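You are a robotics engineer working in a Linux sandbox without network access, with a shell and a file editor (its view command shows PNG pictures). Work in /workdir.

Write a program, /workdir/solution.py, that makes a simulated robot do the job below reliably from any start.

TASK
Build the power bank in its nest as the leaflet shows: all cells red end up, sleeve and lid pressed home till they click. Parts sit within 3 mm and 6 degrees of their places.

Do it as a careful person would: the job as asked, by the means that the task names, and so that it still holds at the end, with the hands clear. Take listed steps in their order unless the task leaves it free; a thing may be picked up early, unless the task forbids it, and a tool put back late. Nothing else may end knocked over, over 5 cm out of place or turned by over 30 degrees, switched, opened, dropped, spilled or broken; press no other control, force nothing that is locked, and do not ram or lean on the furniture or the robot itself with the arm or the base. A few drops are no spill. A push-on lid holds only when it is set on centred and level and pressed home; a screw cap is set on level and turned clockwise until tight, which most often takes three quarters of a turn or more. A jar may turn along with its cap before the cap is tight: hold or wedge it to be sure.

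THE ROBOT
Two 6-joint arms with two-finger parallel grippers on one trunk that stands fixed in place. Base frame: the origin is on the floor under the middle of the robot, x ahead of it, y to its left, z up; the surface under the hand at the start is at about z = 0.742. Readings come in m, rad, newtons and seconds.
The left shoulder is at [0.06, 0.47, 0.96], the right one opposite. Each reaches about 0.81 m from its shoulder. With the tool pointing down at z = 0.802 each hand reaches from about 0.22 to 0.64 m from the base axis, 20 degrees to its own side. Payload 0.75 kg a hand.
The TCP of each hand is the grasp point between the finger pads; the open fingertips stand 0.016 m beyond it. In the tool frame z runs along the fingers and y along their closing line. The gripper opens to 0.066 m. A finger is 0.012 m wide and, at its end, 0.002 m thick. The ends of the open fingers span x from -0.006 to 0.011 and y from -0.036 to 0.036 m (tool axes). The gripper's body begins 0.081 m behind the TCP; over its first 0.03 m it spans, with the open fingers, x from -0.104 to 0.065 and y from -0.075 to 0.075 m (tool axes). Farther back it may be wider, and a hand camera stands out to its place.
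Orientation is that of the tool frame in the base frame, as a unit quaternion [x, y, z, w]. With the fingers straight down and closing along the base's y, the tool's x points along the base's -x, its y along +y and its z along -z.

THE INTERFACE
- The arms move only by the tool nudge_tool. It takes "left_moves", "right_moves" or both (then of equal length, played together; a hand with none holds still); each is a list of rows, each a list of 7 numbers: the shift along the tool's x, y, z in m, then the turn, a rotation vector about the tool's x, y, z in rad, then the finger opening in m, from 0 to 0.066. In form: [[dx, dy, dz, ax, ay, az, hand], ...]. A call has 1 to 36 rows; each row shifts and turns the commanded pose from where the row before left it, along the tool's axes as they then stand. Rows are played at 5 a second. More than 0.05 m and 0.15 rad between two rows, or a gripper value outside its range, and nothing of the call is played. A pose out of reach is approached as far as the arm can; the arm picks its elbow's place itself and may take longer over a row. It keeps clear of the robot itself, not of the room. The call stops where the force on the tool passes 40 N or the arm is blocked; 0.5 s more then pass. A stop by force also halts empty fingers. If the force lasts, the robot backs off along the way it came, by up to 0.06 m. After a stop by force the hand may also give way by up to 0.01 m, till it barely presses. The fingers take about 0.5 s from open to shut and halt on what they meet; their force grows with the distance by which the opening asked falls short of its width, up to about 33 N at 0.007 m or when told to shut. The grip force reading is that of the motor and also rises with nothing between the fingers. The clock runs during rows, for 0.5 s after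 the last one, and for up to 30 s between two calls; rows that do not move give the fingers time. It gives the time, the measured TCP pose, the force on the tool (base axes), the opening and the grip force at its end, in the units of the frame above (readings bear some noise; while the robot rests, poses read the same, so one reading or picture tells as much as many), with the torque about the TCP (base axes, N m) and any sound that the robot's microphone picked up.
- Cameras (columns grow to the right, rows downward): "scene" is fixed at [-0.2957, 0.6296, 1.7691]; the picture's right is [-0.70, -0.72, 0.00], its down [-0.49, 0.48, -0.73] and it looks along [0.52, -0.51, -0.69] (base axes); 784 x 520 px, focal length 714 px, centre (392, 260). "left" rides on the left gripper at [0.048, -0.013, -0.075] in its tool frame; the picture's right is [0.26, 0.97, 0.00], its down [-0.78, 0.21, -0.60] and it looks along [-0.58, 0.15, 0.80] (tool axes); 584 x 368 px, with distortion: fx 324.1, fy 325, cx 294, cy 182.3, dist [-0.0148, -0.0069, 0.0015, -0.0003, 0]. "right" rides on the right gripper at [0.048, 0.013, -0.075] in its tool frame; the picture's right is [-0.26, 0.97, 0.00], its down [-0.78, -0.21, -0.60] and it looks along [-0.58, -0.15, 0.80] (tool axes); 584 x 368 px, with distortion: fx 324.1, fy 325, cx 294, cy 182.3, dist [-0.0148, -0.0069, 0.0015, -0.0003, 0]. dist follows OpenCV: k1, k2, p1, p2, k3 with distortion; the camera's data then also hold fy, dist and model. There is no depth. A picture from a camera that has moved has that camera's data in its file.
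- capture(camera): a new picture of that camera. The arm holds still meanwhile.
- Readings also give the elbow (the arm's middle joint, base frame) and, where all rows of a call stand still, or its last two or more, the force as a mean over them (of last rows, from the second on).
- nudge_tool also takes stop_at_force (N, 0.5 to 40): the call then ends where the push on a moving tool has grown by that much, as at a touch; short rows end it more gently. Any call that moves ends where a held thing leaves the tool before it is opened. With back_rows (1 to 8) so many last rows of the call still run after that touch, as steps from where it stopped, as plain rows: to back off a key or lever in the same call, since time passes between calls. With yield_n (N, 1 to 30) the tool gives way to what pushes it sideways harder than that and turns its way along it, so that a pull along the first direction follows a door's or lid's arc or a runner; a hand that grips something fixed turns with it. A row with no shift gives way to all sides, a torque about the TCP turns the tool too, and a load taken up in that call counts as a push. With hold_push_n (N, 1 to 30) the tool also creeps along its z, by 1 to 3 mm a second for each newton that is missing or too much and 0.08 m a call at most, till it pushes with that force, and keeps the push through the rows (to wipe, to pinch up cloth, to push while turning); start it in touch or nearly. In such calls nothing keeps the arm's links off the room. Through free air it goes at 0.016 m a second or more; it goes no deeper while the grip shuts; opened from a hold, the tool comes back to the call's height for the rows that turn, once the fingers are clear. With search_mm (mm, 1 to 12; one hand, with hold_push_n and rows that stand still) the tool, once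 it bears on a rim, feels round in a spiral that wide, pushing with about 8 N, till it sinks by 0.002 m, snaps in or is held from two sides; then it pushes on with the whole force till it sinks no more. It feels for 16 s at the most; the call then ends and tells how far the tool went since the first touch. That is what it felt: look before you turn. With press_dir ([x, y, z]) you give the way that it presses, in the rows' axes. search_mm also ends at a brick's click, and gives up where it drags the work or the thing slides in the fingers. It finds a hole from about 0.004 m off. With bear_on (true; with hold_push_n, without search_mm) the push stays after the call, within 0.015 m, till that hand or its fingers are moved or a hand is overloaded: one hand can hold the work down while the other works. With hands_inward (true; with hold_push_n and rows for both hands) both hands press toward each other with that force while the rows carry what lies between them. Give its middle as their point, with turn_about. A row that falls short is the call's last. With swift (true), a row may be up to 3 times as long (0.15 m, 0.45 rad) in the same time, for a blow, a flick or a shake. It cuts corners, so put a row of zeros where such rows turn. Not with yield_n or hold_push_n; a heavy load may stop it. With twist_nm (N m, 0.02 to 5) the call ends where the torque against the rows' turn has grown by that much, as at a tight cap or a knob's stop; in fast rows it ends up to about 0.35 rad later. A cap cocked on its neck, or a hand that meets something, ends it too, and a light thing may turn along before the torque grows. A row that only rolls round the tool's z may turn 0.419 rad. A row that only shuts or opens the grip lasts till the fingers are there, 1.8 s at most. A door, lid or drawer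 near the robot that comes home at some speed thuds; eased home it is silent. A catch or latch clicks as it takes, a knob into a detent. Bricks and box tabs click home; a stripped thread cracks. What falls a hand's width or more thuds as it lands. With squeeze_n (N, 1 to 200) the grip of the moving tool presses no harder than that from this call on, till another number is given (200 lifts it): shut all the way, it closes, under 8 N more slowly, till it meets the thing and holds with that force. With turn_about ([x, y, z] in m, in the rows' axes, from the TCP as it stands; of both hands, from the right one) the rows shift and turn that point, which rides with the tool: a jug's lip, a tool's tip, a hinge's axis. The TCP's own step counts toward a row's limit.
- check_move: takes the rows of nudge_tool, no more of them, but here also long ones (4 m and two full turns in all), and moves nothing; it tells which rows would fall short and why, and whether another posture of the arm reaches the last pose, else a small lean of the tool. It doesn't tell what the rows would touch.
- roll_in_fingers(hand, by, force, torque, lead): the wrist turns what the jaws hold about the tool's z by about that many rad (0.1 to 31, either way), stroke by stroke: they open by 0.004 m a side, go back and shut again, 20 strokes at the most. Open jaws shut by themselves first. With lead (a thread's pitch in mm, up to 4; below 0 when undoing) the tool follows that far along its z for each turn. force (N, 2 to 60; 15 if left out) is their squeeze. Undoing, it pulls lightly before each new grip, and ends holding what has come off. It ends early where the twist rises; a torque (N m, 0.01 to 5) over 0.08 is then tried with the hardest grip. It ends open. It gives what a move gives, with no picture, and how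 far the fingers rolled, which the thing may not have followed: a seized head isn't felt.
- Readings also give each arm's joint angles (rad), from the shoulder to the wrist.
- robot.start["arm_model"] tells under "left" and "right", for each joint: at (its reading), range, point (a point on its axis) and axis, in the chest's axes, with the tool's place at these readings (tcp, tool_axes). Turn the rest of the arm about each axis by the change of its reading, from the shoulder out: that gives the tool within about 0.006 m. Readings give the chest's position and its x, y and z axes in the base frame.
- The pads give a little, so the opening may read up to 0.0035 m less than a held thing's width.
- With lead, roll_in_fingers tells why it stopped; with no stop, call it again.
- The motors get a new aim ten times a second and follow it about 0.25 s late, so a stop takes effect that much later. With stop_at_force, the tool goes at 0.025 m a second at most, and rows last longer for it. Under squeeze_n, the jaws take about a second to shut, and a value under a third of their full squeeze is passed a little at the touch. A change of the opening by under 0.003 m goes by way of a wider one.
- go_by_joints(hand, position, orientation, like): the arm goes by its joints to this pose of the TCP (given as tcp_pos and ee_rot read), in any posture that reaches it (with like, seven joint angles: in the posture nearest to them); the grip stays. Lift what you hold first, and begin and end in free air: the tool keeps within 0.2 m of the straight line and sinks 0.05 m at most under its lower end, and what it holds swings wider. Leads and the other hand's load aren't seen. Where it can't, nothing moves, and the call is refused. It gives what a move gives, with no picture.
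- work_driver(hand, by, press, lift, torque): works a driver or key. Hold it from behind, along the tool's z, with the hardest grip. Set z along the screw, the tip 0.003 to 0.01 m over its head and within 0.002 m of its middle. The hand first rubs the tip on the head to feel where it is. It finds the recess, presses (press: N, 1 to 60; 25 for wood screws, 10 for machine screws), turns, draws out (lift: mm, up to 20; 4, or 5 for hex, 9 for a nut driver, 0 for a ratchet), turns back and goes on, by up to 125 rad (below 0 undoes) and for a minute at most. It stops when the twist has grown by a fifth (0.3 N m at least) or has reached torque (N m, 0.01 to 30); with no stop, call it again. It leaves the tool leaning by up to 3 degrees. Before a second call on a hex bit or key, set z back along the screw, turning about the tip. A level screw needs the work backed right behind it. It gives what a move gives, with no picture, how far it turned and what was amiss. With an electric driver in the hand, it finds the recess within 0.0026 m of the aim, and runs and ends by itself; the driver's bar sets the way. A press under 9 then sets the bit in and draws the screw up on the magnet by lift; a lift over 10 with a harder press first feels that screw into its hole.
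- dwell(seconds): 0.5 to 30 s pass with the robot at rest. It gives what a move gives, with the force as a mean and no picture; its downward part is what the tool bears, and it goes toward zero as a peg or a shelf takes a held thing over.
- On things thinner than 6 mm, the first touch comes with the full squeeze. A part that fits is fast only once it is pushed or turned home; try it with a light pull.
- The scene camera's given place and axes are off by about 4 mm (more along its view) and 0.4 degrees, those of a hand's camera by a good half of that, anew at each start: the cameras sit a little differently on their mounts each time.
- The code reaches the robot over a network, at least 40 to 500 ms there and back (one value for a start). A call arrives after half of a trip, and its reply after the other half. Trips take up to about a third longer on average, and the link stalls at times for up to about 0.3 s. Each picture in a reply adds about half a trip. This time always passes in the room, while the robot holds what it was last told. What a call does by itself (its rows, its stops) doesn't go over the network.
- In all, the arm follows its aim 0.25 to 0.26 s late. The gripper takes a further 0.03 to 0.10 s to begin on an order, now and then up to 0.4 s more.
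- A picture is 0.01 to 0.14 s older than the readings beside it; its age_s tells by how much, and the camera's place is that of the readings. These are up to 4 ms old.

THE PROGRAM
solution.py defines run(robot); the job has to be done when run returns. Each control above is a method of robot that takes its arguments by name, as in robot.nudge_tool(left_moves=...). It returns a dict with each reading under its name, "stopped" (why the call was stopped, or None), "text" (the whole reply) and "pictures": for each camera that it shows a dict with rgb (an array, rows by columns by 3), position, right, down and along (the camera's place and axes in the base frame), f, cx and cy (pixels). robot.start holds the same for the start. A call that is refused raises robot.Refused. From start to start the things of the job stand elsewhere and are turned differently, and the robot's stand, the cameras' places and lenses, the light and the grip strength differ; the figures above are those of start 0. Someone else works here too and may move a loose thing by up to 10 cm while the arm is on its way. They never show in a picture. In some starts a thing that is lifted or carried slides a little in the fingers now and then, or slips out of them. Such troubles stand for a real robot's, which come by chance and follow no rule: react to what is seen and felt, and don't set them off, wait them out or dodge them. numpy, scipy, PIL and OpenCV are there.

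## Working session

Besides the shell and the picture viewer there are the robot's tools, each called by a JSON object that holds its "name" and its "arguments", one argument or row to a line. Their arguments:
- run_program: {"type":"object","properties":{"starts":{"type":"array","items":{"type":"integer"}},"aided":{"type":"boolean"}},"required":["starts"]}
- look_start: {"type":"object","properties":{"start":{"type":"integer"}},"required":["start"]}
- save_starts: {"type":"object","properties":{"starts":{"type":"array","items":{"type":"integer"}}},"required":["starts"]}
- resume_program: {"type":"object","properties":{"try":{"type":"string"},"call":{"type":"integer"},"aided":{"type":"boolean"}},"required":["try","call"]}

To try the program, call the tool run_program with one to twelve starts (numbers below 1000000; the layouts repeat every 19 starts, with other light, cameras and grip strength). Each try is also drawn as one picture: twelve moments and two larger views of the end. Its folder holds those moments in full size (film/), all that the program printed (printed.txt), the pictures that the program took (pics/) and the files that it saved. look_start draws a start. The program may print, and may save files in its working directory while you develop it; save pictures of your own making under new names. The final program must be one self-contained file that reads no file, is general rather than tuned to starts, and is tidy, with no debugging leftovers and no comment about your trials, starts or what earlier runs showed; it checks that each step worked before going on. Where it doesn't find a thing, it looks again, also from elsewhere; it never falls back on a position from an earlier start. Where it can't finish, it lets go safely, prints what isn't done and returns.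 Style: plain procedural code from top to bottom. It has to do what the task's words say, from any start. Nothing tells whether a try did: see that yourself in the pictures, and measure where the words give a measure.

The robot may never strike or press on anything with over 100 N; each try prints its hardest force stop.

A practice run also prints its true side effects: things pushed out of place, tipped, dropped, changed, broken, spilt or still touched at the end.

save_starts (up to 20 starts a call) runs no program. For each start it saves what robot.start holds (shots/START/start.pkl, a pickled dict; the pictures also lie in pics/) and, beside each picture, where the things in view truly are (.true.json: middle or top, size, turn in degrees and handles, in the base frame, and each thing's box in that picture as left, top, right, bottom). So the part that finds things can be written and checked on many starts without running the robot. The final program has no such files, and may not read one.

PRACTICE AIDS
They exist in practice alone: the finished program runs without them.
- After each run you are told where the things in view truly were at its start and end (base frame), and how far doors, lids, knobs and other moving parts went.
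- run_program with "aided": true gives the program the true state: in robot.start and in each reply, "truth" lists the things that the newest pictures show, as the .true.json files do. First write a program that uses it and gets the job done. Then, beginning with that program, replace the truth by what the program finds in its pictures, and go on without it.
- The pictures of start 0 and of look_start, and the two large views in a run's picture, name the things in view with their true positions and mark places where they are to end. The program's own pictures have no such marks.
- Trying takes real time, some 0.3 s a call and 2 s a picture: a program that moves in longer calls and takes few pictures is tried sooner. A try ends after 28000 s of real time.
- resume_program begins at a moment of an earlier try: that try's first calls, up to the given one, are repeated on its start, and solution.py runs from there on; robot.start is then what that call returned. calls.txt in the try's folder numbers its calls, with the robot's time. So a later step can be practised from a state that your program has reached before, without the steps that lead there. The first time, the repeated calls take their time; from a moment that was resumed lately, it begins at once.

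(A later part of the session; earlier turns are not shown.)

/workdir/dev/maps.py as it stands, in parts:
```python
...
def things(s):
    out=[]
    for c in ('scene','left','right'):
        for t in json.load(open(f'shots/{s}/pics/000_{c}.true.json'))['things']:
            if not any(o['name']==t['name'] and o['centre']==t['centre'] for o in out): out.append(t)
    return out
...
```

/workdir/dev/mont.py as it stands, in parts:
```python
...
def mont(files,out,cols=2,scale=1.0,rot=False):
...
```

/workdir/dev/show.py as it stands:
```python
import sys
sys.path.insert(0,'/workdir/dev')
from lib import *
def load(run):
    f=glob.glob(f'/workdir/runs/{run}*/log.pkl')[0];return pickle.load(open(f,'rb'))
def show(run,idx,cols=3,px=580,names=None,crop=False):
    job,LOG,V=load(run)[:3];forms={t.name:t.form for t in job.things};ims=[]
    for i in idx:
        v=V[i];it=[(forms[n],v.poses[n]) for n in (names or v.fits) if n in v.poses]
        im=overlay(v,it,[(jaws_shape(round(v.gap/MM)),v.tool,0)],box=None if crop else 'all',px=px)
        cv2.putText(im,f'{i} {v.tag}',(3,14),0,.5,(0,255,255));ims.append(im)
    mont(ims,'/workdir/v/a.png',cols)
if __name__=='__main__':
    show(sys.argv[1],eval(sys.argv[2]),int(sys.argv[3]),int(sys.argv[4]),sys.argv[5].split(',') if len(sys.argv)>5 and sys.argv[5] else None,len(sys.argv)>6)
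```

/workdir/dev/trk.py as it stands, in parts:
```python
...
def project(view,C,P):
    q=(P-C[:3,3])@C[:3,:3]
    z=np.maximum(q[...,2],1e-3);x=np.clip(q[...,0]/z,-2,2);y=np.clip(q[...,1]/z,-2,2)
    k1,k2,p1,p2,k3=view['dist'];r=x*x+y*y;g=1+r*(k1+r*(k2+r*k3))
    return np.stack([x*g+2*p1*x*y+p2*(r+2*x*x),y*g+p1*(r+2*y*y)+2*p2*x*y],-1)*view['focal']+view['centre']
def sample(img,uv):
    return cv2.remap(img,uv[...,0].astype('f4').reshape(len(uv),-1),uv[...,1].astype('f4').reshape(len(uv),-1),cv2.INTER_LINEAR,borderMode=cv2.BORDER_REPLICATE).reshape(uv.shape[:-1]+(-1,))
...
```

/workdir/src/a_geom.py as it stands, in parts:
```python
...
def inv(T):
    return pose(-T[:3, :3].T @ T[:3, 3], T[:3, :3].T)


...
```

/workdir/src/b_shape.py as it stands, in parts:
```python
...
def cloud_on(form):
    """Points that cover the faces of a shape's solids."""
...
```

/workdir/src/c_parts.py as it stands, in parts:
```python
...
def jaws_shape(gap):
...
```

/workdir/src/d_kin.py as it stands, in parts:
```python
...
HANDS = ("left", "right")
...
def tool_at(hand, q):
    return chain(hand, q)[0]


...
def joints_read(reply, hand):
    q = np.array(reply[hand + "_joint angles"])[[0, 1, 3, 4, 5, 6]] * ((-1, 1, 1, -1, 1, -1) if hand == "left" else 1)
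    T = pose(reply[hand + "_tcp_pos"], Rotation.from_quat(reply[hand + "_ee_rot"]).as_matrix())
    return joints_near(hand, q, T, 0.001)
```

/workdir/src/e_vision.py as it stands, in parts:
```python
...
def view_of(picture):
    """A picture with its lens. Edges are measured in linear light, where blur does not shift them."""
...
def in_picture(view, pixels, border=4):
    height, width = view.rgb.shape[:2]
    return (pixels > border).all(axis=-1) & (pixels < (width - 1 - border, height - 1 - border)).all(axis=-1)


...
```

{"name": "run_program", "arguments": {
  "starts": [20,21,22,23,24,26,27,29,32,33,34,36]
}}

```text
start 20: the program ran to its end; ended at 45 s after 34 calls; force stops 0; side effects: none; picture: runs/022_start20/film.png
truly, at the start (base frame, m): bottom cap middle [0.261, 0.011, 0.749], turned 180.0 degrees; green contact board middle [0.414, -0.25, 0.756], turned -92.0 degrees; cell cage middle [0.311, 0.334, 0.782], turned -61.0 degrees; cell middle [0.264, 0.267, 0.774], turned -21.0 degrees; cell middle [0.484, 0.143, 0.772], turned 141.0 degrees; cell middle [0.323, 0.164, 0.774], turned -68.0 degrees; cell middle [0.34, 0.118, 0.774], turned 87.0 degrees; cell middle [0.275, 0.073, 0.774], turned 78.0 degrees; cell middle [0.272, -0.057, 0.774], turned -4.0 degrees; blue contact board middle [0.411, -0.35, 0.759], turned -92.0 degrees; red control board middle [0.408, -0.45, 0.76], turned -92.0 degrees; sleeve middle [0.301, -0.356, 0.781], turned -163.0 degrees; port lid middle [0.278, -0.115, 0.749], turned 175.0 degrees; cell stand middle [0.415, 0.145, 0.753], turned -90.0 degrees; board rest middle [0.411, -0.35, 0.748], turned -92.0 degrees; leaflet middle [0.572, -0.155, 0.873], turned -90.0 degrees
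truly, at the end (base frame, m): bottom cap middle [0.261, 0.011, 0.749], turned 180.0 degrees; green contact board middle [0.414, -0.25, 0.756], turned -92.0 degrees; cell cage middle [0.311, 0.334, 0.782], turned -61.0 degrees; cell middle [0.484, 0.143, 0.772], turned 141.0 degrees; cell middle [0.323, 0.164, 0.774], turned -68.0 degrees; cell middle [0.34, 0.118, 0.774], turned 87.0 degrees; cell middle [0.275, 0.073, 0.774], turned 78.0 degrees; cell middle [0.272, -0.057, 0.774], turned -4.0 degrees; blue contact board middle [0.411, -0.35, 0.759], turned -92.0 degrees; red control board middle [0.408, -0.45, 0.76], turned -92.0 degrees; sleeve middle [0.301, -0.356, 0.781], turned -163.0 degrees; port lid middle [0.278, -0.115, 0.749], turned 175.0 degrees; leaflet middle [0.572, -0.155, 0.873], turned -90.0 degrees; cell stand middle [0.415, 0.145, 0.753], turned -90.0 degrees; board rest middle [0.411, -0.35, 0.748], turned -92.0 degrees
left jaws 0.96
right jaws 0.9

start 21: the program ran to its end; ended at 40 s after 34 calls; force stops 0; side effects: none; picture: runs/022_start21/film.png
truly, at the start (base frame, m): bottom cap middle [0.326, -0.039, 0.749], turned 22.0 degrees; green contact board middle [0.465, -0.22, 0.756], turned -90.0 degrees; cell cage middle [0.445, 0.407, 0.782], turned 91.0 degrees; cell middle [0.379, 0.336, 0.774], turned 134.0 degrees; cell middle [0.561, 0.253, 0.772], turned 169.0 degrees; cell middle [0.465, 0.215, 0.779], turned -10.0 degrees; cell middle [0.516, 0.182, 0.774], turned 95.0 degrees; cell middle [0.353, 0.045, 0.774], turned 109.0 degrees; cell middle [0.362, -0.142, 0.774], turned -126.0 degrees; blue contact board middle [0.465, -0.32, 0.759], turned -90.0 degrees; red control board middle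 [0.465, -0.42, 0.76], turned -90.0 degrees; power button middle [0.353, -0.194, 0.748], turned 164.0 degrees; sleeve middle [0.334, -0.413, 0.781], turned -106.0 degrees; port lid middle [0.352, -0.306, 0.749], turned 157.0 degrees; board rest middle [0.465, -0.32, 0.748], turned -90.0 degrees; leaflet middle [0.629, -0.062, 0.873], turned -90.0 degrees
truly, at the end (base frame, m): bottom cap middle [0.326, -0.039, 0.749], turned 22.0 degrees; green contact board middle [0.465, -0.22, 0.756], turned -90.0 degrees; cell cage middle [0.445, 0.407, 0.782], turned 91.0 degrees; cell middle [0.379, 0.336, 0.774], turned 134.0 degrees; cell middle [0.561, 0.253, 0.772], turned 169.0 degrees; cell middle [0.465, 0.215, 0.779], turned -10.0 degrees; cell middle [0.516, 0.182, 0.774], turned 95.0 degrees; cell middle [0.353, 0.045, 0.774], turned 109.0 degrees; cell middle [0.362, -0.142, 0.774], turned -126.0 degrees; blue contact board middle [0.465, -0.32, 0.759], turned -90.0 degrees; red control board middle [0.465, -0.42, 0.76], turned -90.0 degrees; power button middle [0.353, -0.194, 0.748], turned 164.0 degrees; sleeve middle [0.334, -0.413, 0.781], turned -106.0 degrees; port lid middle [0.352, -0.306, 0.749], turned 157.0 degrees; leaflet middle [0.629, -0.062, 0.873], turned -90.0 degrees; board rest middle [0.465, -0.32, 0.748], turned -90.0 degrees
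left jaws 0.85
right jaws 0.95

start 22: the program ran to its end; ended at 41 s after 34 calls; force stops 0; side effects: none; picture: runs/022_start22/film.png
truly, at the start (base frame, m): bottom cap middle [0.389, 0.126, 0.749], turned -121.0 degrees; green contact board middle [0.514, -0.225, 0.756], turned -94.0 degrees; cell cage middle [0.385, 0.392, 0.782], turned -170.0 degrees; cell middle [0.603, 0.346, 0.749], turned -93.0 degrees; cell middle [0.447, 0.31, 0.774], turned -27.0 degrees; cell middle [0.611, 0.234, 0.749], turned 93.0 degrees; cell middle [0.519, 0.161, 0.779], turned 30.0 degrees; cell middle [0.543, 0.017, 0.756], turned -103.0 degrees; cell middle [0.503, -0.039, 0.781], turned 166.0 degrees; blue contact board middle [0.508, -0.325, 0.759], turned -94.0 degrees; red control board middle [0.502, -0.425, 0.76], turned -94.0 degrees; power button middle [0.435, -0.264, 0.748], turned -80.0 degrees; sleeve middle [0.38, -0.367, 0.781], turned -52.0 degrees; port lid middle [0.375, -0.034, 0.749], turned -89.0 degrees; cell stand middle [0.519, 0.181, 0.753], turned -90.0 degrees; leaflet middle [0.668, -0.026, 0.873], turned -91.0 degrees
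truly, at the end (base frame, m): bottom cap middle [0.389, 0.126, 0.749], turned -121.0 degrees; green contact board middle [0.514, -0.225, 0.756], turned -94.0 degrees; cell cage middle [0.385, 0.392, 0.782], turned -170.0 degrees; cell middle [0.603, 0.346, 0.749], turned -93.0 degrees; cell middle [0.447, 0.31, 0.774], turned -27.0 degrees; cell middle [0.611, 0.234, 0.749], turned 93.0 degrees; cell middle [0.519, 0.161, 0.779], turned 30.0 degrees; cell middle [0.543, 0.017, 0.756], turned -103.0 degrees; cell middle [0.503, -0.039, 0.781], turned 166.0 degrees; blue contact board middle [0.508, -0.325, 0.759], turned -94.0 degrees; red control board middle [0.502, -0.425, 0.76], turned -94.0 degrees; power button middle [0.435, -0.264, 0.748], turned -80.0 degrees; sleeve middle [0.38, -0.367, 0.781], turned -52.0 degrees; port lid middle [0.375, -0.034, 0.749], turned -89.0 degrees; leaflet middle [0.668, -0.026, 0.873], turned -91.0 degrees; cell stand middle [0.519, 0.181, 0.753], turned -90.0 degrees
left jaws 0.94
right jaws 1.0

start 23: the program ran to its end; ended at 39 s after 34 calls; force stops 0; side effects: none; picture: runs/022_start23/film.png
truly, at the start (base frame, m): bottom cap middle [0.348, 0.08, 0.749], turned -175.0 degrees; green contact board middle [0.46, -0.214, 0.756], turned -87.0 degrees; cell cage middle [0.352, 0.297, 0.782], turned -160.0 degrees; cell middle [0.605, 0.341, 0.772], turned -56.0 degrees; cell middle [0.465, 0.305, 0.779], turned -50.0 degrees; cell middle [0.282, 0.234, 0.774], turned 79.0 degrees; cell middle [0.392, 0.187, 0.774], turned -22.0 degrees; cell middle [0.283, 0.153, 0.774], turned 177.0 degrees; blue contact board middle [0.466, -0.314, 0.759], turned -87.0 degrees; red control board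 middle [0.472, -0.413, 0.76], turned -87.0 degrees; power button middle [0.317, -0.395, 0.748], turned -179.0 degrees; sleeve middle [0.34, -0.288, 0.781], turned 173.0 degrees; port lid middle [0.341, -0.14, 0.749], turned 29.0 degrees; leaflet middle [0.624, 0.0, 0.873], turned -90.0 degrees; cell stand middle [0.465, 0.245, 0.753], turned -90.0 degrees; board rest middle [0.466, -0.314, 0.748], turned -87.0 degrees
truly, at the end (base frame, m): bottom cap middle [0.348, 0.08, 0.749], turned -175.0 degrees; green contact board middle [0.46, -0.214, 0.756], turned -87.0 degrees; cell cage middle [0.352, 0.297, 0.782], turned -160.0 degrees; cell middle [0.605, 0.341, 0.772], turned -56.0 degrees; cell middle [0.465, 0.305, 0.779], turned -50.0 degrees; cell middle [0.282, 0.234, 0.774], turned 79.0 degrees; cell middle [0.392, 0.187, 0.774], turned -22.0 degrees; cell middle [0.283, 0.153, 0.774], turned 177.0 degrees; cell middle [0.302, -0.025, 0.774], turned -118.0 degrees; blue contact board middle [0.466, -0.314, 0.759], turned -87.0 degrees; red control board middle [0.472, -0.413, 0.76], turned -87.0 degrees; sleeve middle [0.34, -0.288, 0.781], turned 173.0 degrees; port lid middle [0.341, -0.14, 0.749], turned 29.0 degrees; leaflet middle [0.624, 0.0, 0.873], turned -90.0 degrees; board rest middle [0.466, -0.314, 0.748], turned -87.0 degrees; cell stand middle [0.465, 0.245, 0.753], turned -90.0 degrees
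left jaws 0.97
right jaws 0.99

start 24: the program ran to its end; ended at 53 s after 34 calls; force stops 0; side effects: none; picture: runs/022_start24/film.png
truly, at the start (base frame, m): bottom cap middle [0.307, 0.161, 0.749], turned 101.0 degrees; green contact board middle [0.361, -0.243, 0.756], turned -83.0 degrees; cell cage middle [0.245, 0.004, 0.782], turned -58.0 degrees; cell middle [0.296, 0.282, 0.774], turned 153.0 degrees; cell middle [0.302, 0.233, 0.774], turned -81.0 degrees; cell middle [0.509, 0.237, 0.772], turned 37.0 degrees; cell middle [0.415, 0.175, 0.779], turned 30.0 degrees; cell middle [0.305, -0.097, 0.774], turned 46.0 degrees; blue contact board middle [0.374, -0.342, 0.759], turned -83.0 degrees; red control board middle [0.387, -0.441, 0.76], turned -83.0 degrees; power button middle [0.298, -0.162, 0.748], turned 20.0 degrees; sleeve middle [0.57, -0.382, 0.779], turned 116.0 degrees; port lid middle [0.259, -0.426, 0.749], turned 12.0 degrees; cell stand middle [0.415, 0.195, 0.753], turned -90.0 degrees; leaflet middle [0.574, -0.05, 0.873], turned -90.0 degrees; board rest middle [0.374, -0.342, 0.748], turned -83.0 degrees
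truly, at the end (base frame, m): bottom cap middle [0.307, 0.161, 0.749], turned 101.0 degrees; green contact board middle [0.361, -0.243, 0.756], turned -83.0 degrees; cell cage middle [0.245, 0.004, 0.782], turned -58.0 degrees; cell middle [0.296, 0.282, 0.774], turned 153.0 degrees; cell middle [0.302, 0.233, 0.774], turned -81.0 degrees; cell middle [0.509, 0.237, 0.772], turned 37.0 degrees; cell middle [0.415, 0.175, 0.779], turned 30.0 degrees; cell middle [0.319, 0.023, 0.774], turned -34.0 degrees; blue contact board middle [0.374, -0.342, 0.759], turned -83.0 degrees; red control board middle [0.387, -0.441, 0.76], turned -83.0 degrees; sleeve middle [0.57, -0.382, 0.779], turned 116.0 degrees; port lid middle [0.259, -0.426, 0.749], turned 12.0 degrees; leaflet middle [0.574, -0.05, 0.873], turned -90.0 degrees; board rest middle [0.374, -0.342, 0.748], turned -83.0 degrees; cell stand middle [0.415, 0.195, 0.753], turned -90.0 degrees; divider middle [0.282, 0.805, 0.787], turned 0.0 degrees
left jaws 0.99
right jaws 0.86

start 26: the program ran to its end; ended at 48 s after 34 calls; force stops 0; side effects: none; picture: runs/022_start26/film.png
truly, at the start (base frame, m): bottom cap middle [0.319, -0.029, 0.749], turned 151.0 degrees; green contact board middle [0.465, -0.17, 0.756], turned -90.0 degrees; cell cage middle [0.395, 0.305, 0.782], turned 103.0 degrees; cell middle [0.449, 0.414, 0.774], turned 38.0 degrees; cell middle [0.553, 0.339, 0.749], turned 87.0 degrees; cell middle [0.358, 0.229, 0.774], turned -162.0 degrees; cell middle [0.468, 0.201, 0.779], turned 32.0 degrees; cell middle [0.355, 0.106, 0.774], turned 59.0 degrees; cell middle [0.398, 0.079, 0.774], turned -38.0 degrees; blue contact board middle [0.465, -0.27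, 0.759], turned -90.0 degrees; red control board middle [0.465, -0.37, 0.76], turned -90.0 degrees; power button middle [0.374, -0.232, 0.748], turned 152.0 degrees; sleeve middle [0.341, -0.374, 0.781], turned -165.0 degrees; port lid middle [0.361, -0.16, 0.749], turned 107.0 degrees; cell stand middle [0.467, 0.221, 0.753], turned -88.0 degrees; board rest middle [0.465, -0.27, 0.748], turned -90.0 degrees
truly, at the end (base frame, m): bottom cap middle [0.319, -0.029, 0.749], turned 151.0 degrees; green contact board middle [0.465, -0.17, 0.756], turned -90.0 degrees; cell cage middle [0.395, 0.305, 0.782], turned 103.0 degrees; cell middle [0.449, 0.414, 0.774], turned 38.0 degrees; cell middle [0.553, 0.339, 0.749], turned 87.0 degrees; cell middle [0.358, 0.229, 0.774], turned -162.0 degrees; cell middle [0.468, 0.201, 0.779], turned 32.0 degrees; cell middle [0.355, 0.106, 0.774], turned 59.0 degrees; cell middle [0.398, 0.079, 0.774], turned -38.0 degrees; blue contact board middle [0.465, -0.27, 0.759], turned -90.0 degrees; red control board middle [0.465, -0.37, 0.76], turned -90.0 degrees; power button middle [0.374, -0.232, 0.748], turned 152.0 degrees; sleeve middle [0.341, -0.374, 0.781], turned -165.0 degrees; port lid middle [0.361, -0.16, 0.749], turned 107.0 degrees; board rest middle [0.465, -0.27, 0.748], turned -90.0 degrees; leaflet middle [0.624, 0.042, 0.873], turned -89.0 degrees
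left jaws 0.91
right jaws 0.93

start 27: the program ran to its end; ended at 55 s after 34 calls; force stops 0; side effects: none; picture: runs/022_start27/film.png
truly, at the start (base frame, m): bottom cap middle [0.367, 0.374, 0.749], turned -179.0 degrees; green contact board middle [0.444, -0.153, 0.756], turned -94.0 degrees; cell cage middle [0.341, 0.153, 0.782], turned 174.0 degrees; cell middle [0.608, 0.377, 0.772], turned -46.0 degrees; cell middle [0.345, 0.312, 0.774], turned 64.0 degrees; cell middle [0.397, 0.29, 0.774], turned -68.0 degrees; cell middle [0.461, 0.21, 0.779], turned 31.0 degrees; cell middle [0.498, 0.077, 0.774], turned -96.0 degrees; cell middle [0.306, 0.038, 0.774], turned 36.0 degrees; blue contact board middle [0.438, -0.253, 0.759], turned -94.0 degrees; red control board middle [0.432, -0.352, 0.76], turned -94.0 degrees; power button middle [0.515, -0.301, 0.748], turned 126.0 degrees; sleeve middle [0.334, -0.148, 0.781], turned 58.0 degrees; port lid middle [0.369, 0.027, 0.749], turned 84.0 degrees; cell stand middle [0.46, 0.23, 0.753], turned -89.0 degrees; board rest middle [0.438, -0.253, 0.748], turned -94.0 degrees
truly, at the end (base frame, m): bottom cap middle [0.367, 0.374, 0.749], turned -179.0 degrees; green contact board middle [0.444, -0.153, 0.756], turned -94.0 degrees; cell cage middle [0.341, 0.153, 0.782], turned 174.0 degrees; cell middle [0.608, 0.377, 0.772], turned -46.0 degrees; cell middle [0.345, 0.312, 0.774], turned 64.0 degrees; cell middle [0.397, 0.29, 0.774], turned -68.0 degrees; cell middle [0.461, 0.21, 0.779], turned 31.0 degrees; cell middle [0.498, 0.077, 0.774], turned -96.0 degrees; cell middle [0.306, 0.038, 0.774], turned 36.0 degrees; blue contact board middle [0.438, -0.253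, 0.759], turned -94.0 degrees; red control board middle [0.432, -0.352, 0.76], turned -94.0 degrees; power button middle [0.515, -0.301, 0.748], turned 126.0 degrees; sleeve middle [0.334, -0.148, 0.781], turned 58.0 degrees; port lid middle [0.369, 0.027, 0.749], turned 84.0 degrees; board rest middle [0.438, -0.253, 0.748], turned -94.0 degrees; leaflet middle [0.627, -0.005, 0.873], turned -90.0 degrees
left jaws 0.97
right jaws 0.95

start 29: the program ran to its end; ended at 42 s after 34 calls; force stops 0; side effects: none; picture: runs/022_start29/film.png
truly, at the start (base frame, m): bottom cap middle [0.408, 0.102, 0.749], turned -59.0 degrees; green contact board middle [0.511, -0.262, 0.756], turned -88.0 degrees; cell cage middle [0.403, -0.097, 0.782], turned -100.0 degrees; cell middle [0.451, 0.326, 0.774], turned 41.0 degrees; cell middle [0.517, 0.207, 0.779], turned -46.0 degrees; cell middle [0.403, 0.209, 0.774], turned 28.0 degrees; cell middle [0.523, 0.128, 0.779], turned 34.0 degrees; cell middle [0.431, 0.005, 0.774], turned -50.0 degrees; cell middle [0.374, -0.172, 0.774], turned 123.0 degrees; blue contact board middle [0.514, -0.362, 0.759], turned -88.0 degrees; red control board middle [0.517, -0.462, 0.76], turned -88.0 degrees; power button middle [0.427, -0.173, 0.748], turned 152.0 degrees; sleeve middle [0.391, -0.382, 0.781], turned 44.0 degrees; port lid middle [0.452, -0.59, 0.748], turned 131.0 degrees; cell stand middle [0.522, 0.148, 0.753], turned -86.0 degrees; board rest middle [0.514, -0.362, 0.748], turned -88.0 degrees
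truly, at the end (base frame, m): bottom cap middle [0.408, 0.102, 0.749], turned -59.0 degrees; green contact board middle [0.511, -0.262, 0.756], turned -88.0 degrees; cell cage middle [0.403, -0.097, 0.782], turned -100.0 degrees; cell middle [0.451, 0.326, 0.774], turned 41.0 degrees; cell middle [0.517, 0.207, 0.779], turned -46.0 degrees; cell middle [0.403, 0.209, 0.774], turned 28.0 degrees; cell middle [0.523, 0.128, 0.779], turned 34.0 degrees; cell middle [0.431, 0.005, 0.774], turned -50.0 degrees; cell middle [0.374, -0.172, 0.774], turned 123.0 degrees; blue contact board middle [0.514, -0.362, 0.759], turned -88.0 degrees; red control board middle [0.517, -0.462, 0.76], turned -88.0 degrees; power button middle [0.427, -0.173, 0.748], turned 152.0 degrees; sleeve middle [0.391, -0.382, 0.781], turned 44.0 degrees; port lid middle [0.452, -0.59, 0.748], turned 131.0 degrees; cell stand middle [0.522, 0.148, 0.753], turned -86.0 degrees; leaflet middle [0.681, -0.091, 0.873], turned -90.0 degrees
left jaws 0.97
right jaws 0.91

start 32: the program ran to its end; ended at 41 s after 34 calls; force stops 0; side effects: none; picture: runs/022_start32/film.png
truly, at the start (base frame, m): bottom cap middle [0.432, -0.032, 0.749], turned -178.0 degrees; green contact board middle [0.564, -0.253, 0.756], turned -93.0 degrees; cell cage middle [0.439, 0.199, 0.782], turned -103.0 degrees; cell middle [0.654, 0.352, 0.749], turned -89.0 degrees; cell middle [0.601, 0.189, 0.774], turned 24.0 degrees; cell middle [0.457, 0.131, 0.774], turned -51.0 degrees; cell middle [0.547, 0.166, 0.779], turned 30.0 degrees; cell middle [0.595, -0.029, 0.751], turned -90.0 degrees; cell middle [0.412, -0.128, 0.774], turned 163.0 degrees; blue contact board middle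 [0.559, -0.353, 0.759], turned -93.0 degrees; red control board middle [0.555, -0.453, 0.76], turned -93.0 degrees; power button middle [0.487, -0.203, 0.748], turned -65.0 degrees; sleeve middle [0.442, -0.428, 0.781], turned 81.0 degrees; port lid middle [0.439, -0.284, 0.749], turned -115.0 degrees; cell stand middle [0.547, 0.186, 0.753], turned -90.0 degrees; board rest middle [0.559, -0.353, 0.748], turned -93.0 degrees
truly, at the end (base frame, m): bottom cap middle [0.432, -0.032, 0.749], turned -178.0 degrees; green contact board middle [0.564, -0.253, 0.756], turned -93.0 degrees; cell cage middle [0.439, 0.199, 0.782], turned -103.0 degrees; cell middle [0.654, 0.352, 0.749], turned -89.0 degrees; cell middle [0.601, 0.189, 0.774], turned 24.0 degrees; cell middle [0.457, 0.131, 0.774], turned -51.0 degrees; cell middle [0.547, 0.166, 0.779], turned 30.0 degrees; cell middle [0.595, -0.029, 0.751], turned -90.0 degrees; cell middle [0.412, -0.128, 0.774], turned 163.0 degrees; blue contact board middle [0.559, -0.353, 0.759], turned -93.0 degrees; red control board middle [0.555, -0.453, 0.76], turned -93.0 degrees; power button middle [0.487, -0.203, 0.748], turned -65.0 degrees; sleeve middle [0.442, -0.428, 0.781], turned 81.0 degrees; port lid middle [0.439, -0.284, 0.749], turned -115.0 degrees; cell stand middle [0.547, 0.186, 0.753], turned -90.0 degrees; divider middle [0.336, 0.755, 0.787], turned 0.0 degrees
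left jaws 0.99
right jaws 0.91

start 33: the program ran to its end; ended at 58 s after 34 calls; force stops 0; side effects: none; picture: runs/022_start33/film.png
truly, at the start (base frame, m): bottom cap middle [0.35, 0.066, 0.749], turned 158.0 degrees; green contact board middle [0.464, -0.172, 0.756], turned -91.0 degrees; cell cage middle [0.316, 0.276, 0.782], turned -110.0 degrees; cell middle [0.338, 0.376, 0.774], turned -140.0 degrees; cell middle [0.465, 0.305, 0.779], turned -50.0 degrees; cell middle [0.33, 0.205, 0.774], turned 128.0 degrees; cell middle [0.56, 0.248, 0.749], turned 87.0 degrees; cell middle [0.328, 0.153, 0.774], turned -123.0 degrees; cell middle [0.412, 0.063, 0.756], turned -12.0 degrees; blue contact board middle [0.463, -0.272, 0.759], turned -91.0 degrees; red control board middle [0.461, -0.372, 0.76], turned -91.0 degrees; power button middle [0.357, -0.181, 0.748], turned 125.0 degrees; sleeve middle [0.323, -0.094, 0.781], turned -55.0 degrees; port lid middle [0.35, -0.362, 0.749], turned 4.0 degrees; cell stand middle [0.465, 0.245, 0.753], turned -90.0 degrees; leaflet middle [0.622, -0.008, 0.873], turned -92.0 degrees
truly, at the end (base frame, m): bottom cap middle [0.35, 0.066, 0.749], turned 158.0 degrees; green contact board middle [0.464, -0.172, 0.756], turned -91.0 degrees; cell cage middle [0.316, 0.276, 0.782], turned -110.0 degrees; cell middle [0.338, 0.376, 0.774], turned -140.0 degrees; cell middle [0.465, 0.305, 0.779], turned -50.0 degrees; cell middle [0.33, 0.205, 0.774], turned 128.0 degrees; cell middle [0.56, 0.248, 0.749], turned 87.0 degrees; cell middle [0.328, 0.153, 0.774], turned -123.0 degrees; cell middle [0.412, 0.063, 0.756], turned -12.0 degrees; blue contact board middle [0.463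, -0.272, 0.759], turned -91.0 degrees; red control board middle [0.461, -0.372, 0.76], turned -91.0 degrees; sleeve middle [0.323, -0.094, 0.781], turned -55.0 degrees; port lid middle [0.35, -0.362, 0.749], turned 4.0 degrees; board rest middle [0.463, -0.272, 0.748], turned -91.0 degrees; leaflet middle [0.622, -0.008, 0.873], turned -92.0 degrees; cell stand middle [0.465, 0.245, 0.753], turned -90.0 degrees
left jaws 0.97
right jaws 0.98

start 34: the program ran to its end; ended at 48 s after 34 calls; force stops 0; side effects: none; picture: runs/022_start34/film.png
truly, at the start (base frame, m): bottom cap middle [0.389, 0.363, 0.749], turned -12.0 degrees; green contact board middle [0.515, -0.22, 0.756], turned -90.0 degrees; cell cage middle [0.365, 0.049, 0.782], turned 159.0 degrees; cell middle [0.381, 0.247, 0.774], turned 92.0 degrees; cell middle [0.359, 0.188, 0.774], turned 72.0 degrees; cell middle [0.506, 0.233, 0.779], turned -4.0 degrees; cell middle [0.545, 0.193, 0.774], turned -171.0 degrees; cell middle [0.342, 0.111, 0.774], turned -84.0 degrees; cell middle [0.499, -0.034, 0.781], turned -36.0 degrees; blue contact board middle [0.515, -0.32, 0.759], turned -90.0 degrees; red control board middle [0.515, -0.42, 0.76], turned -90.0 degrees; power button middle [0.39, -0.17, 0.748], turned -171.0 degrees; sleeve middle [0.357, -0.057, 0.781], turned -78.0 degrees; port lid middle [0.391, -0.242, 0.749], turned -57.0 degrees; cell stand middle [0.508, 0.214, 0.753], turned -84.0 degrees; leaflet middle [0.669, -0.035, 0.873], turned -89.0 degrees
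truly, at the end (base frame, m): bottom cap middle [0.389, 0.363, 0.749], turned -12.0 degrees; green contact board middle [0.515, -0.22, 0.756], turned -90.0 degrees; cell cage middle [0.365, 0.049, 0.782], turned 159.0 degrees; cell middle [0.381, 0.247, 0.774], turned 92.0 degrees; cell middle [0.359, 0.188, 0.774], turned 72.0 degrees; cell middle [0.506, 0.233, 0.779], turned -4.0 degrees; cell middle [0.545, 0.193, 0.774], turned -171.0 degrees; cell middle [0.342, 0.111, 0.774], turned -84.0 degrees; cell middle [0.499, -0.034, 0.781], turned -36.0 degrees; blue contact board middle [0.515, -0.32, 0.759], turned -90.0 degrees; red control board middle [0.515, -0.42, 0.76], turned -90.0 degrees; power button middle [0.39, -0.17, 0.748], turned -171.0 degrees; sleeve middle [0.357, -0.057, 0.781], turned -78.0 degrees; port lid middle [0.391, -0.242, 0.749], turned -57.0 degrees; leaflet middle [0.669, -0.035, 0.873], turned -89.0 degrees; board rest middle [0.515, -0.32, 0.748], turned -90.0 degrees
left jaws 0.99
right jaws 0.98

start 36: the program ran to its end; ended at 40 s after 34 calls; force stops 0; side effects: none; picture: runs/022_start36/film.png
truly, at the start (base frame, m): bottom cap middle [0.406, -0.012, 0.749], turned 7.0 degrees; green contact board middle [0.512, -0.269, 0.756], turned -91.0 degrees; cell cage middle [0.378, 0.202, 0.782], turned -176.0 degrees; cell middle [0.555, 0.299, 0.774], turned 158.0 degrees; cell middle [0.639, 0.243, 0.772], turned 75.0 degrees; cell middle [0.645, 0.166, 0.772], turned -147.0 degrees; cell middle [0.422, 0.055, 0.774], turned -107.0 degrees; cell middle [0.501, 0.101, 0.779], turned 70.0 degrees; cell middle [0.414, -0.128, 0.751], turned -91.0 degrees; blue contact board middle [0.509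, -0.369, 0.759], turned -91.0 degrees; red control board middle [0.507, -0.469, 0.76], turned -91.0 degrees; power button middle [0.339, -0.163, 0.748], turned -132.0 degrees; sleeve middle [0.399, -0.547, 0.781], turned -122.0 degrees; port lid middle [0.384, -0.229, 0.749], turned 97.0 degrees; board rest middle [0.509, -0.369, 0.748], turned -91.0 degrees; cell stand middle [0.501, 0.161, 0.753], turned -90.0 degrees
truly, at the end (base frame, m): bottom cap middle [0.406, -0.012, 0.749], turned 7.0 degrees; green contact board middle [0.512, -0.269, 0.756], turned -91.0 degrees; cell cage middle [0.378, 0.202, 0.782], turned -176.0 degrees; cell middle [0.555, 0.299, 0.774], turned 158.0 degrees; cell middle [0.639, 0.243, 0.772], turned 75.0 degrees; cell middle [0.645, 0.166, 0.772], turned -147.0 degrees; cell middle [0.422, 0.055, 0.774], turned -107.0 degrees; cell middle [0.501, 0.101, 0.779], turned 70.0 degrees; cell middle [0.414, -0.128, 0.751], turned -91.0 degrees; blue contact board middle [0.509, -0.369, 0.759], turned -91.0 degrees; red control board middle [0.507, -0.469, 0.76], turned -91.0 degrees; power button middle [0.339, -0.163, 0.748], turned -132.0 degrees; sleeve middle [0.399, -0.547, 0.781], turned -122.0 degrees; port lid middle [0.384, -0.229, 0.749], turned 97.0 degrees; cell stand middle [0.501, 0.161, 0.753], turned -90.0 degrees; leaflet middle [0.676, -0.118, 0.873], turned -89.0 degrees
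left jaws 0.9
right jaws 0.96
```

```bash
cd /workdir; cat dev/mont.py; cat > dev/sv.py <<'E'
import sys;sys.path.insert(0,'/workdir/dev')
from lib import *
def survey(s): return pickle.load(open(glob.glob(f'/workdir/runs/*_start{s}/survey.pkl')[-1],'rb'))
if __name__=='__main__':
    st,out=survey(int(sys.argv[1]));idx=eval(sys.argv[2])
    mont([out[i][2]['rgb'][::-1,::-1,::-1].copy() for i in idx],'/workdir/v/a.png',3)
E
python dev/sv.py 22 "[0,1,2,3,4,5,6,8,11]"
```

```text
import sys,cv2,numpy as np
def mont(files,out,cols=2,scale=1.0,rot=False):
    ims=[cv2.imread(f) if isinstance(f,str) else f for f in files]
    if rot: ims=[cv2.rotate(i,cv2.ROTATE_180) for i in ims]
    h,w=ims[0].shape[:2]
    ims=[cv2.resize(i,(int(w*scale),int(h*scale)),interpolation=cv2.INTER_CUBIC if scale>=1 else cv2.INTER_AREA) for i in ims]
    for i,f in zip(ims,files):
        if isinstance(f,str): cv2.putText(i,f.split('/')[-1][:-4],(3,14),0,0.5,(0,255,255),1)
    while len(ims)%cols: ims.append(ims[0]*0)
    cv2.imwrite(out,np.vstack([np.hstack(ims[i:i+cols]) for i in range(0,len(ims),cols)]))
if __name__=='__main__':
    mont(sys.argv[5:],sys.argv[1],int(sys.argv[2]),float(sys.argv[3]),sys.argv[4]=='1')
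```

View /workdir/v/a.png

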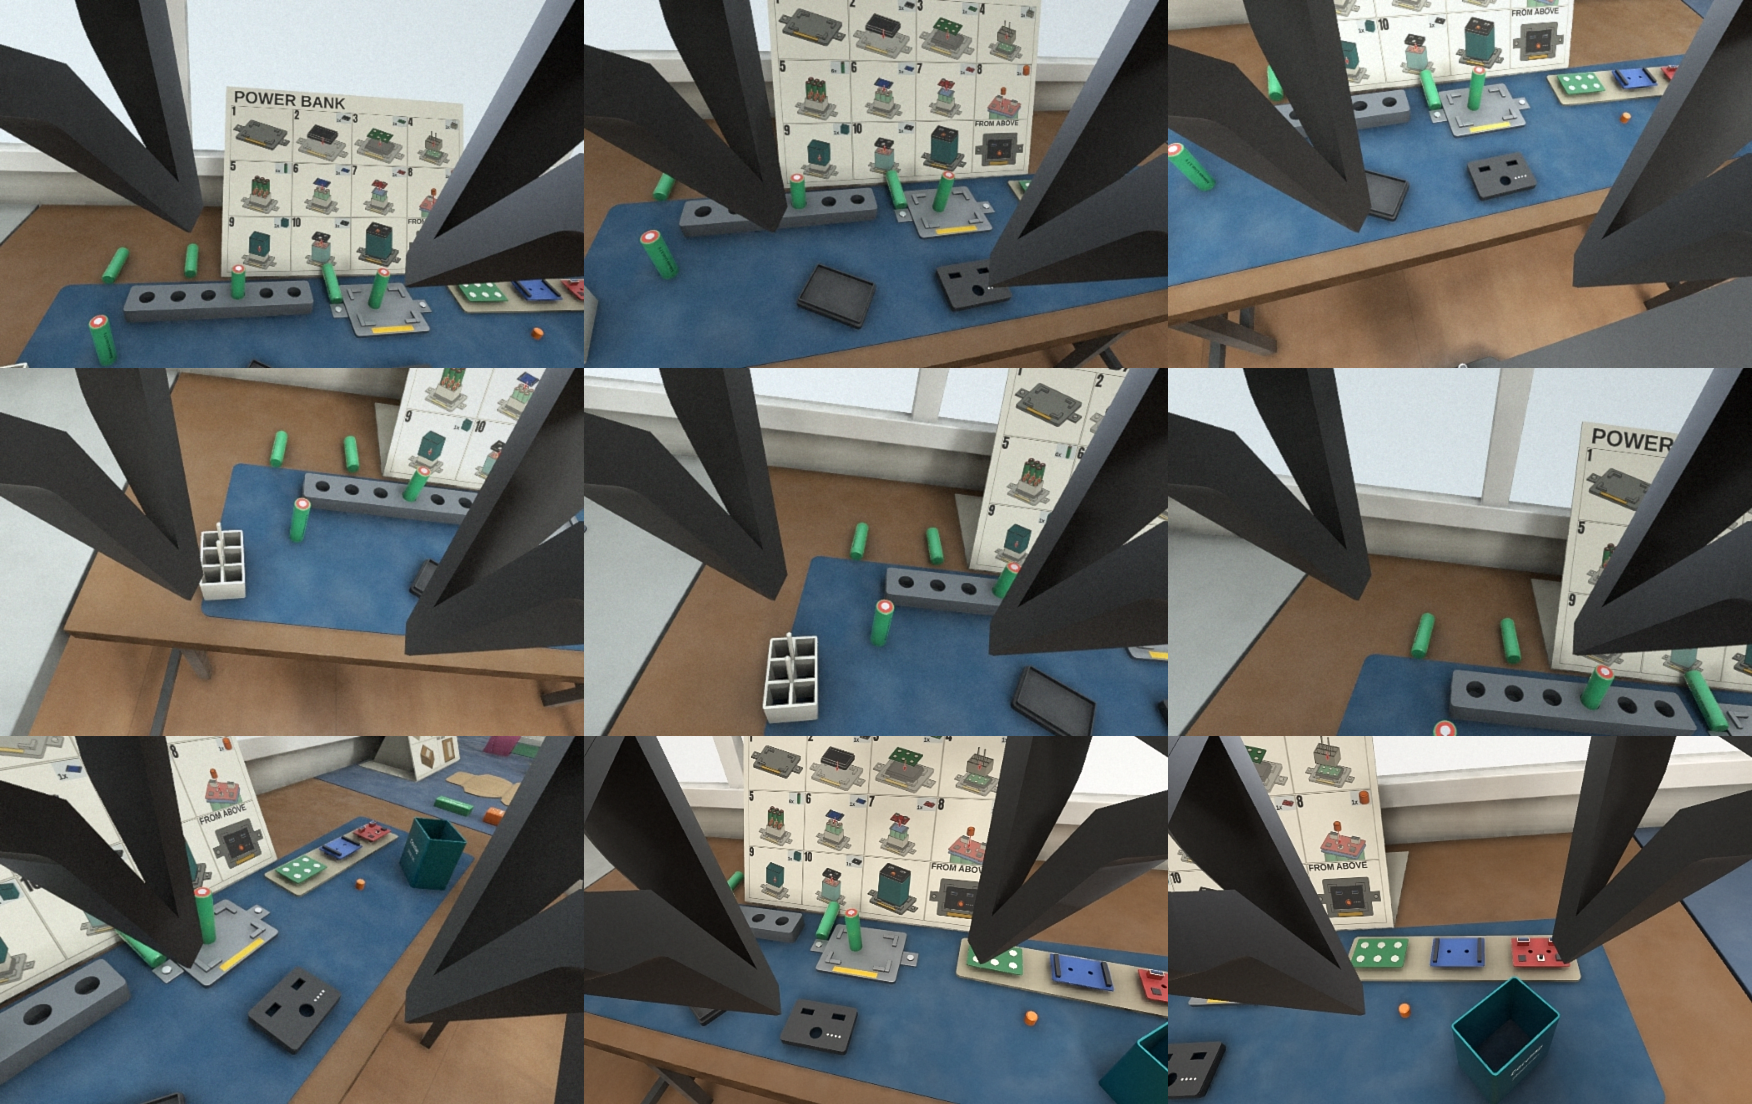

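```bash
cd /workdir; cat > dev/truths.py <<'E'
import sys,re,glob,pickle
sys.path.insert(0,'/workdir/dev')
from maps import things
EXTRA={8:[('power button',(.515,-.301,.748),126)],17:[('power button',(.339,-.163,.748),0)],3:[('red control board',(.502,-.425,.76),-94)],
 5:[('board rest',(.374,-.342,.748),-83)],10:[('board rest',(.514,-.362,.748),-88)],14:[('board rest',(.463,-.272,.748),-91)],
 2:[('leaflet',(.629,-.062,.873),-90)],4:[('leaflet',(.624,0,.873),-90)],7:[('leaflet',(.624,.042,.873),-89)],15:[('leaflet',(.669,-.035,.873),-89)]}
NAMES={'bottom cap':'cap','green contact board':'green','cell cage':'cage','cell':'cell','blue contact board':'blue','red control board':'red','power button':'button','sleeve':'sleeve','port lid':'lid','cell stand':'stand','leaflet':'leaflet','board rest':'rest'}
def truth(s):
    out=[(NAMES[t['name']],t['centre'],t['yaw'],t['tilt'],t['foot_top_z'][0]) for t in things(s%19) if t['name'] in NAMES]
    for n,c,y in EXTRA.get(s%19,[]):
        if NAMES[n] not in [o[0] for o in out]: out.append((NAMES[n],c,y,0,{'red':.755,'leaflet':.74}.get(NAMES[n],.742)))
    return out
if __name__=='__main__':
    for s in range(19): print(s,set(NAMES.values())-{o[0] for o in truth(s)})
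    print([t for t in things(1) if t['name']=='board rest'])
E
python dev/truths.py; cat dev/joint.py | head -60; python - <<'E'
import sys;sys.path.insert(0,'/workdir/dev')
from sv import *
for s in (20,22,26,33):
    st,out=survey(s)
    for h in HANDS:
        q=joints_read(st,h);M=inv(tool_at(h,q))@view_of(st['pictures'][h]).stated
        L=[]
        for hand,r,p in out:
            if hand==h:
                v=view_of(p);v.pose=M;P=cloud_on(jaws_shape(66));P=P[P[:,2]>-.045];u=project(v,P);u=u[in_picture(v,u)]
                c=sample(v.rgb,u[None])[0].astype(float);m=np.median(c/c.mean(1,keepdims=True),axis=0);L.append('%.2f/%.2f/%d'%(m[0],m[2],np.median(c)))
        print(s,h,*L)
E
```

```text
0 {'rest'}
1 {'button'}
2 set()
3 set()
4 set()
5 set()
6 {'rest'}
7 set()
8 set()
9 {'button'}
10 set()
11 {'leaflet'}
12 {'leaflet'}
13 {'leaflet'}
14 set()
15 set()
16 {'leaflet'}
17 set()
18 {'leaflet'}
[{'name': 'board rest', 'centre': [0.411, -0.35, 0.748], 'size': [0.29, 0.07, 0.013], 'yaw': -92.0, 'tilt': 0, 'foot_top_z': [0.742, 0.755], 'box': [414, 179, 553, 247]}]
import sys
sys.path.insert(0,'/workdir/dev')
from show import *
from bench import revive
def nestb(p):
    pieces = block(0,0,p['L'],p['W'],p['r'],-6,p['ze'],BRIGHTER)+rim(0,p['sy'],p['sl'],p['sw'],0,p['sz'])
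    for k in SIDES:
        pieces += solid(k*66,0,22,23.5,0,-6,-3)+line((k*p['tx'],-11,p['tz']),(k*p['tx'],11,p['tz']),(-k,0,0),BRIGHTER)
        for m in SIDES:
            pieces += line((k*57,m*p['ty'],p['tz']),(k*76,m*p['ty'],p['tz']),(0,-m,0),BRIGHTER)
            pieces += block(k*p['ax'],m*p['ay'],p['t'],p['al'],0,0,p['h'],BRIGHTER,.5)+block(k*p['bx'],m*p['by'],p['bl'],p['t'],0,0,p['h'],BRIGHTER,.5)
    return shape(pieces)
NP=dict(L=110,W=91.9,r=5,ze=0,sy=-40.25,sl=60.7,sw=8.2,sz=.1,tx=77,ty=11.75,tz=-3,ax=41.6,ay=23.5,t=5,al=19.1,h=4.1,bx=30.6,by=30.55,bl=14.8)
def joint(V,kinds,builds,par,free,use,rel,prior,iters=6,R=2.,cam=(.6,.25)):
    """builds: kind->fn(par); use: list of (view idx,[names]); rel: name->pose rel nest"""
    par=dict(par);rel=dict(rel);names=[n for n in rel if n!='nest'];N0={i:V[i].poses['nest'] for i,_ in use};N=dict(N0);rel0=dict(rel)
    nf=len(free);tot=nf+6*len(names)+6*len(use)
    for it in range(iters):
        F={k:b(par) for k,b in builds.items()};dF={k:[b({**par,f:par[f]+1e-2}) for f in free] for k,b in builds.items()}
        form=lambda n:F.get(kinds[n.split('#')[0]]) or KINDS[kinds[n.split('#')[0]]].form
        H=np.eye(tot)*1e-2;b=np.zeros(tot);rs={}
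        for j,n in enumerate(names):
            s=slice(nf+6*j,nf+6*j+6);Hp=np.linalg.inv(prior[n])*.1;H[s,s]+=Hp;b[s]+=Hp@step_between(rel[n],rel0[n])
        for a,(i,ns) in enumerate(use):
            v=V[i];s=slice(nf+6*len(names)+6*a,nf+6*len(names)+6*a+6);Hp=np.linalg.inv(spread_of(*cam))*.1;H[s,s]+=Hp
            b[s]+=Hp@step_between(N[i],N0[i])
            P={m:Q for m,Q in v.poses.items()};P.update({n.split('#')[0]:N[i]@rel[n] for n in ns})
            for n in ns:
                T=N[i]@rel[n];f=form(n);bl=[(jaws_shape(round(v.gap/MM)),v.tool,MM)]+[(form(m),Q,(.3 if m not in v.held else 1)*MM) for m,Q in P.items() if m!=n.split('#')[0]]
                eye=v.pose[:3,3];E=edges_seen_from(f,apply(inv(T),eye));X=apply(T,E[:,:3]);ok=~hidden(f,T,eye,X)&unhidden(v,X,bl)
                if ok.sum()<10: continue
                u,nr,mo=outline(v,E[ok],T);off,w=nearest_edges(v,u,nr,E[ok,9],R);w=w*E[ok,10]/(1+(off/(R/3))**2)**2
                J=np.zeros((ok.sum(),tot));Jp=np.einsum('ni,nij->nj',nr,mo)
                for j,f2 in enumerate(dF.get(kinds[n.split('#')[0]],[])):
                    E2=edges_seen_from(f2,apply(inv(T),eye))
                    if len(E2)==len(E): J[:,j]=((project(v,apply(T,E2[ok,:3]))-u)*nr).sum(1)/1e-2
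                J[:,s]=Jp@carried_to(N[i][:3,3],T[:3,3])
                if n!='nest': j=names.index(n);J[:,nf+6*j:nf+6*j+6]=Jp@np.kron(np.eye(2),N[i][:3,:3])
                H+=J.T@(J*w[:,None]);b+=J.T@(w*off);rs.setdefault(n,[]).append(np.sqrt((w*off**2).sum()/max(w.sum(),1e-9)))
        x=np.linalg.solve(H,b)
        for j,k in enumerate(free): par[k]+=x[j]
        for j,n in enumerate(names): rel[n]=moved(rel[n],x[nf+6*j:][:6])
        for a,(i,_) in enumerate(use): N[i]=moved(N[i],x[nf+6*len(names)+6*a:][:6])
    sd=np.sqrt(np.diag(np.linalg.inv(H)))*.3
    print(', '.join(f'{k}={par[k]:.2f}({sd[j]:.2f})' for j,k in enumerate(free)))
    for n in rel: print(n,step_between(np.eye(4),rel[n])/SC,'rms %.2f'%np.mean(rs.get(n,[0])))
    print('nest z shift',np.mean([step_between(N0[i],N[i])/SC for i in N],axis=0),np.std([step_between(N0[i],N[i])/SC for i in N],axis=0))
    return par,rel,N
if __name__=='__main__':
    job,LOG,V=load('017');kinds={t.name:t.kind for t in job.things}
    at=lambda x,y,z,a=0:level(np.array([x,y,z])*MM,a*DEG)
    r=lambda i,n:inv(V[i].poses['nest'])@V[i].poses[n]
    rel=dict(nest=np.eye(4),cap=at(0,0,.5),green=at(0,0,8.5),cage=r(33,'cage'),red=r(88,'red'),blue=r(75,'blue'))
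    prior=dict(cap=spread_of((.5,.5,2),(.1,.1,.5)),green=spread_of((1,1,2),(.1,.1,1)),cage=spread_of(2,2),red=spread_of(2,1),blue=spread_of(2,1))
    use=[(i,['nest']) for i in (0,1,2,3,4,5)]+[(i,['nest','cap']) for i in (12,)]+[(i,['nest','cap','green']) for i in (19,23,24,25)]+[(i,['nest','green','cage']) for i in (26,30,32,33,37,40,44,47,51,54,58,61)]+[(75,['nest','blue'])]+[(i,['nest','red','cap']) for i in (82,83,84,85,86,87,88,89,93,94,95)]
    for i,_ in use: revive(V[i])
    par,rel,N=joint(V,kinds,dict(nest=nestb),NP,[k for k in NP if k not in('sz','r')],use,rel,prior,iters=7)
    ims=[overlay(V[i],[(nestb(par),N[i])],[(jaws_shape(round(V[i].gap/MM)),V[i].tool,0)]+[(KINDS[kinds[m]].form,Q,0) for m,Q in V[i].poses.items() if m!='nest'],S=4,px=740,gamma=1.4) for i in (4,12,83,85)]
    mont(ims,'/workdir/v/a.png',2)
20 left 1.00/0.98/81 1.00/0.99/52 0.99/0.99/47 0.99/0.99/58 1.00/0.99/54 0.99/0.99/51 1.00/0.98/39
20 right 1.02/0.96/55 1.02/0.96/41 1.02/0.97/53 1.02/0.97/59 1.02/0.96/57 1.02/0.96/68 1.02/0.97/67
22 left 0.98/1.01/55 1.00/0.99/40 1.01/0.97/59 1.01/0.98/55 1.00/0.98/47 1.00/0.99/46 1.02/0.96/41
22 right 1.05/0.94/44 1.05/0.94/44 1.06/0.93/56 1.05/0.95/56 1.05/0.94/44 1.05/0.95/47 1.06/0.93/59
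26 left 0.97/1.03/73 0.98/1.02/62 0.98/1.02/56 0.98/1.01/64 0.98/1.01/53 0.97/1.02/55 0.99/1.01/56
26 right 1.06/0.94/52 1.07/0.93/56 1.08/0.92/49 1.07/0.93/51 1.07/0.93/53 1.07/0.93/44 1.09/0.91/48
33 left 1.00/1.01/35 1.02/0.98/46 1.03/0.99/43 1.02/0.98/46 1.02/0.99/46 1.01/1.00/42 1.03/0.99/42
33 right 1.00/1.00/36 1.02/0.99/37 1.02/0.99/40 1.02/0.99/38 1.02/0.99/34 1.00/1.00/42 1.03/0.97/41
```

```bash
cd /workdir; python - <<'E'
import sys;sys.path.insert(0,'/workdir/dev')
from sv import *
def crop(s,i,x,y,r):
    im=survey(s)[1][i][2]['rgb'][::-1,::-1,::-1]
    return cv2.warpAffine(im.copy(),np.array([[1,0,r-x],[0,1,r-y]])*(200/r),(400,400),flags=cv2.INTER_CUBIC)
ims=[crop(22,5,295,270,75),crop(22,1,340,195,60),crop(22,11,290,215,125),crop(22,8,480,235,110)]
mont(ims,'/workdir/v/a.png',4)
E
```

```text
(no output)
```

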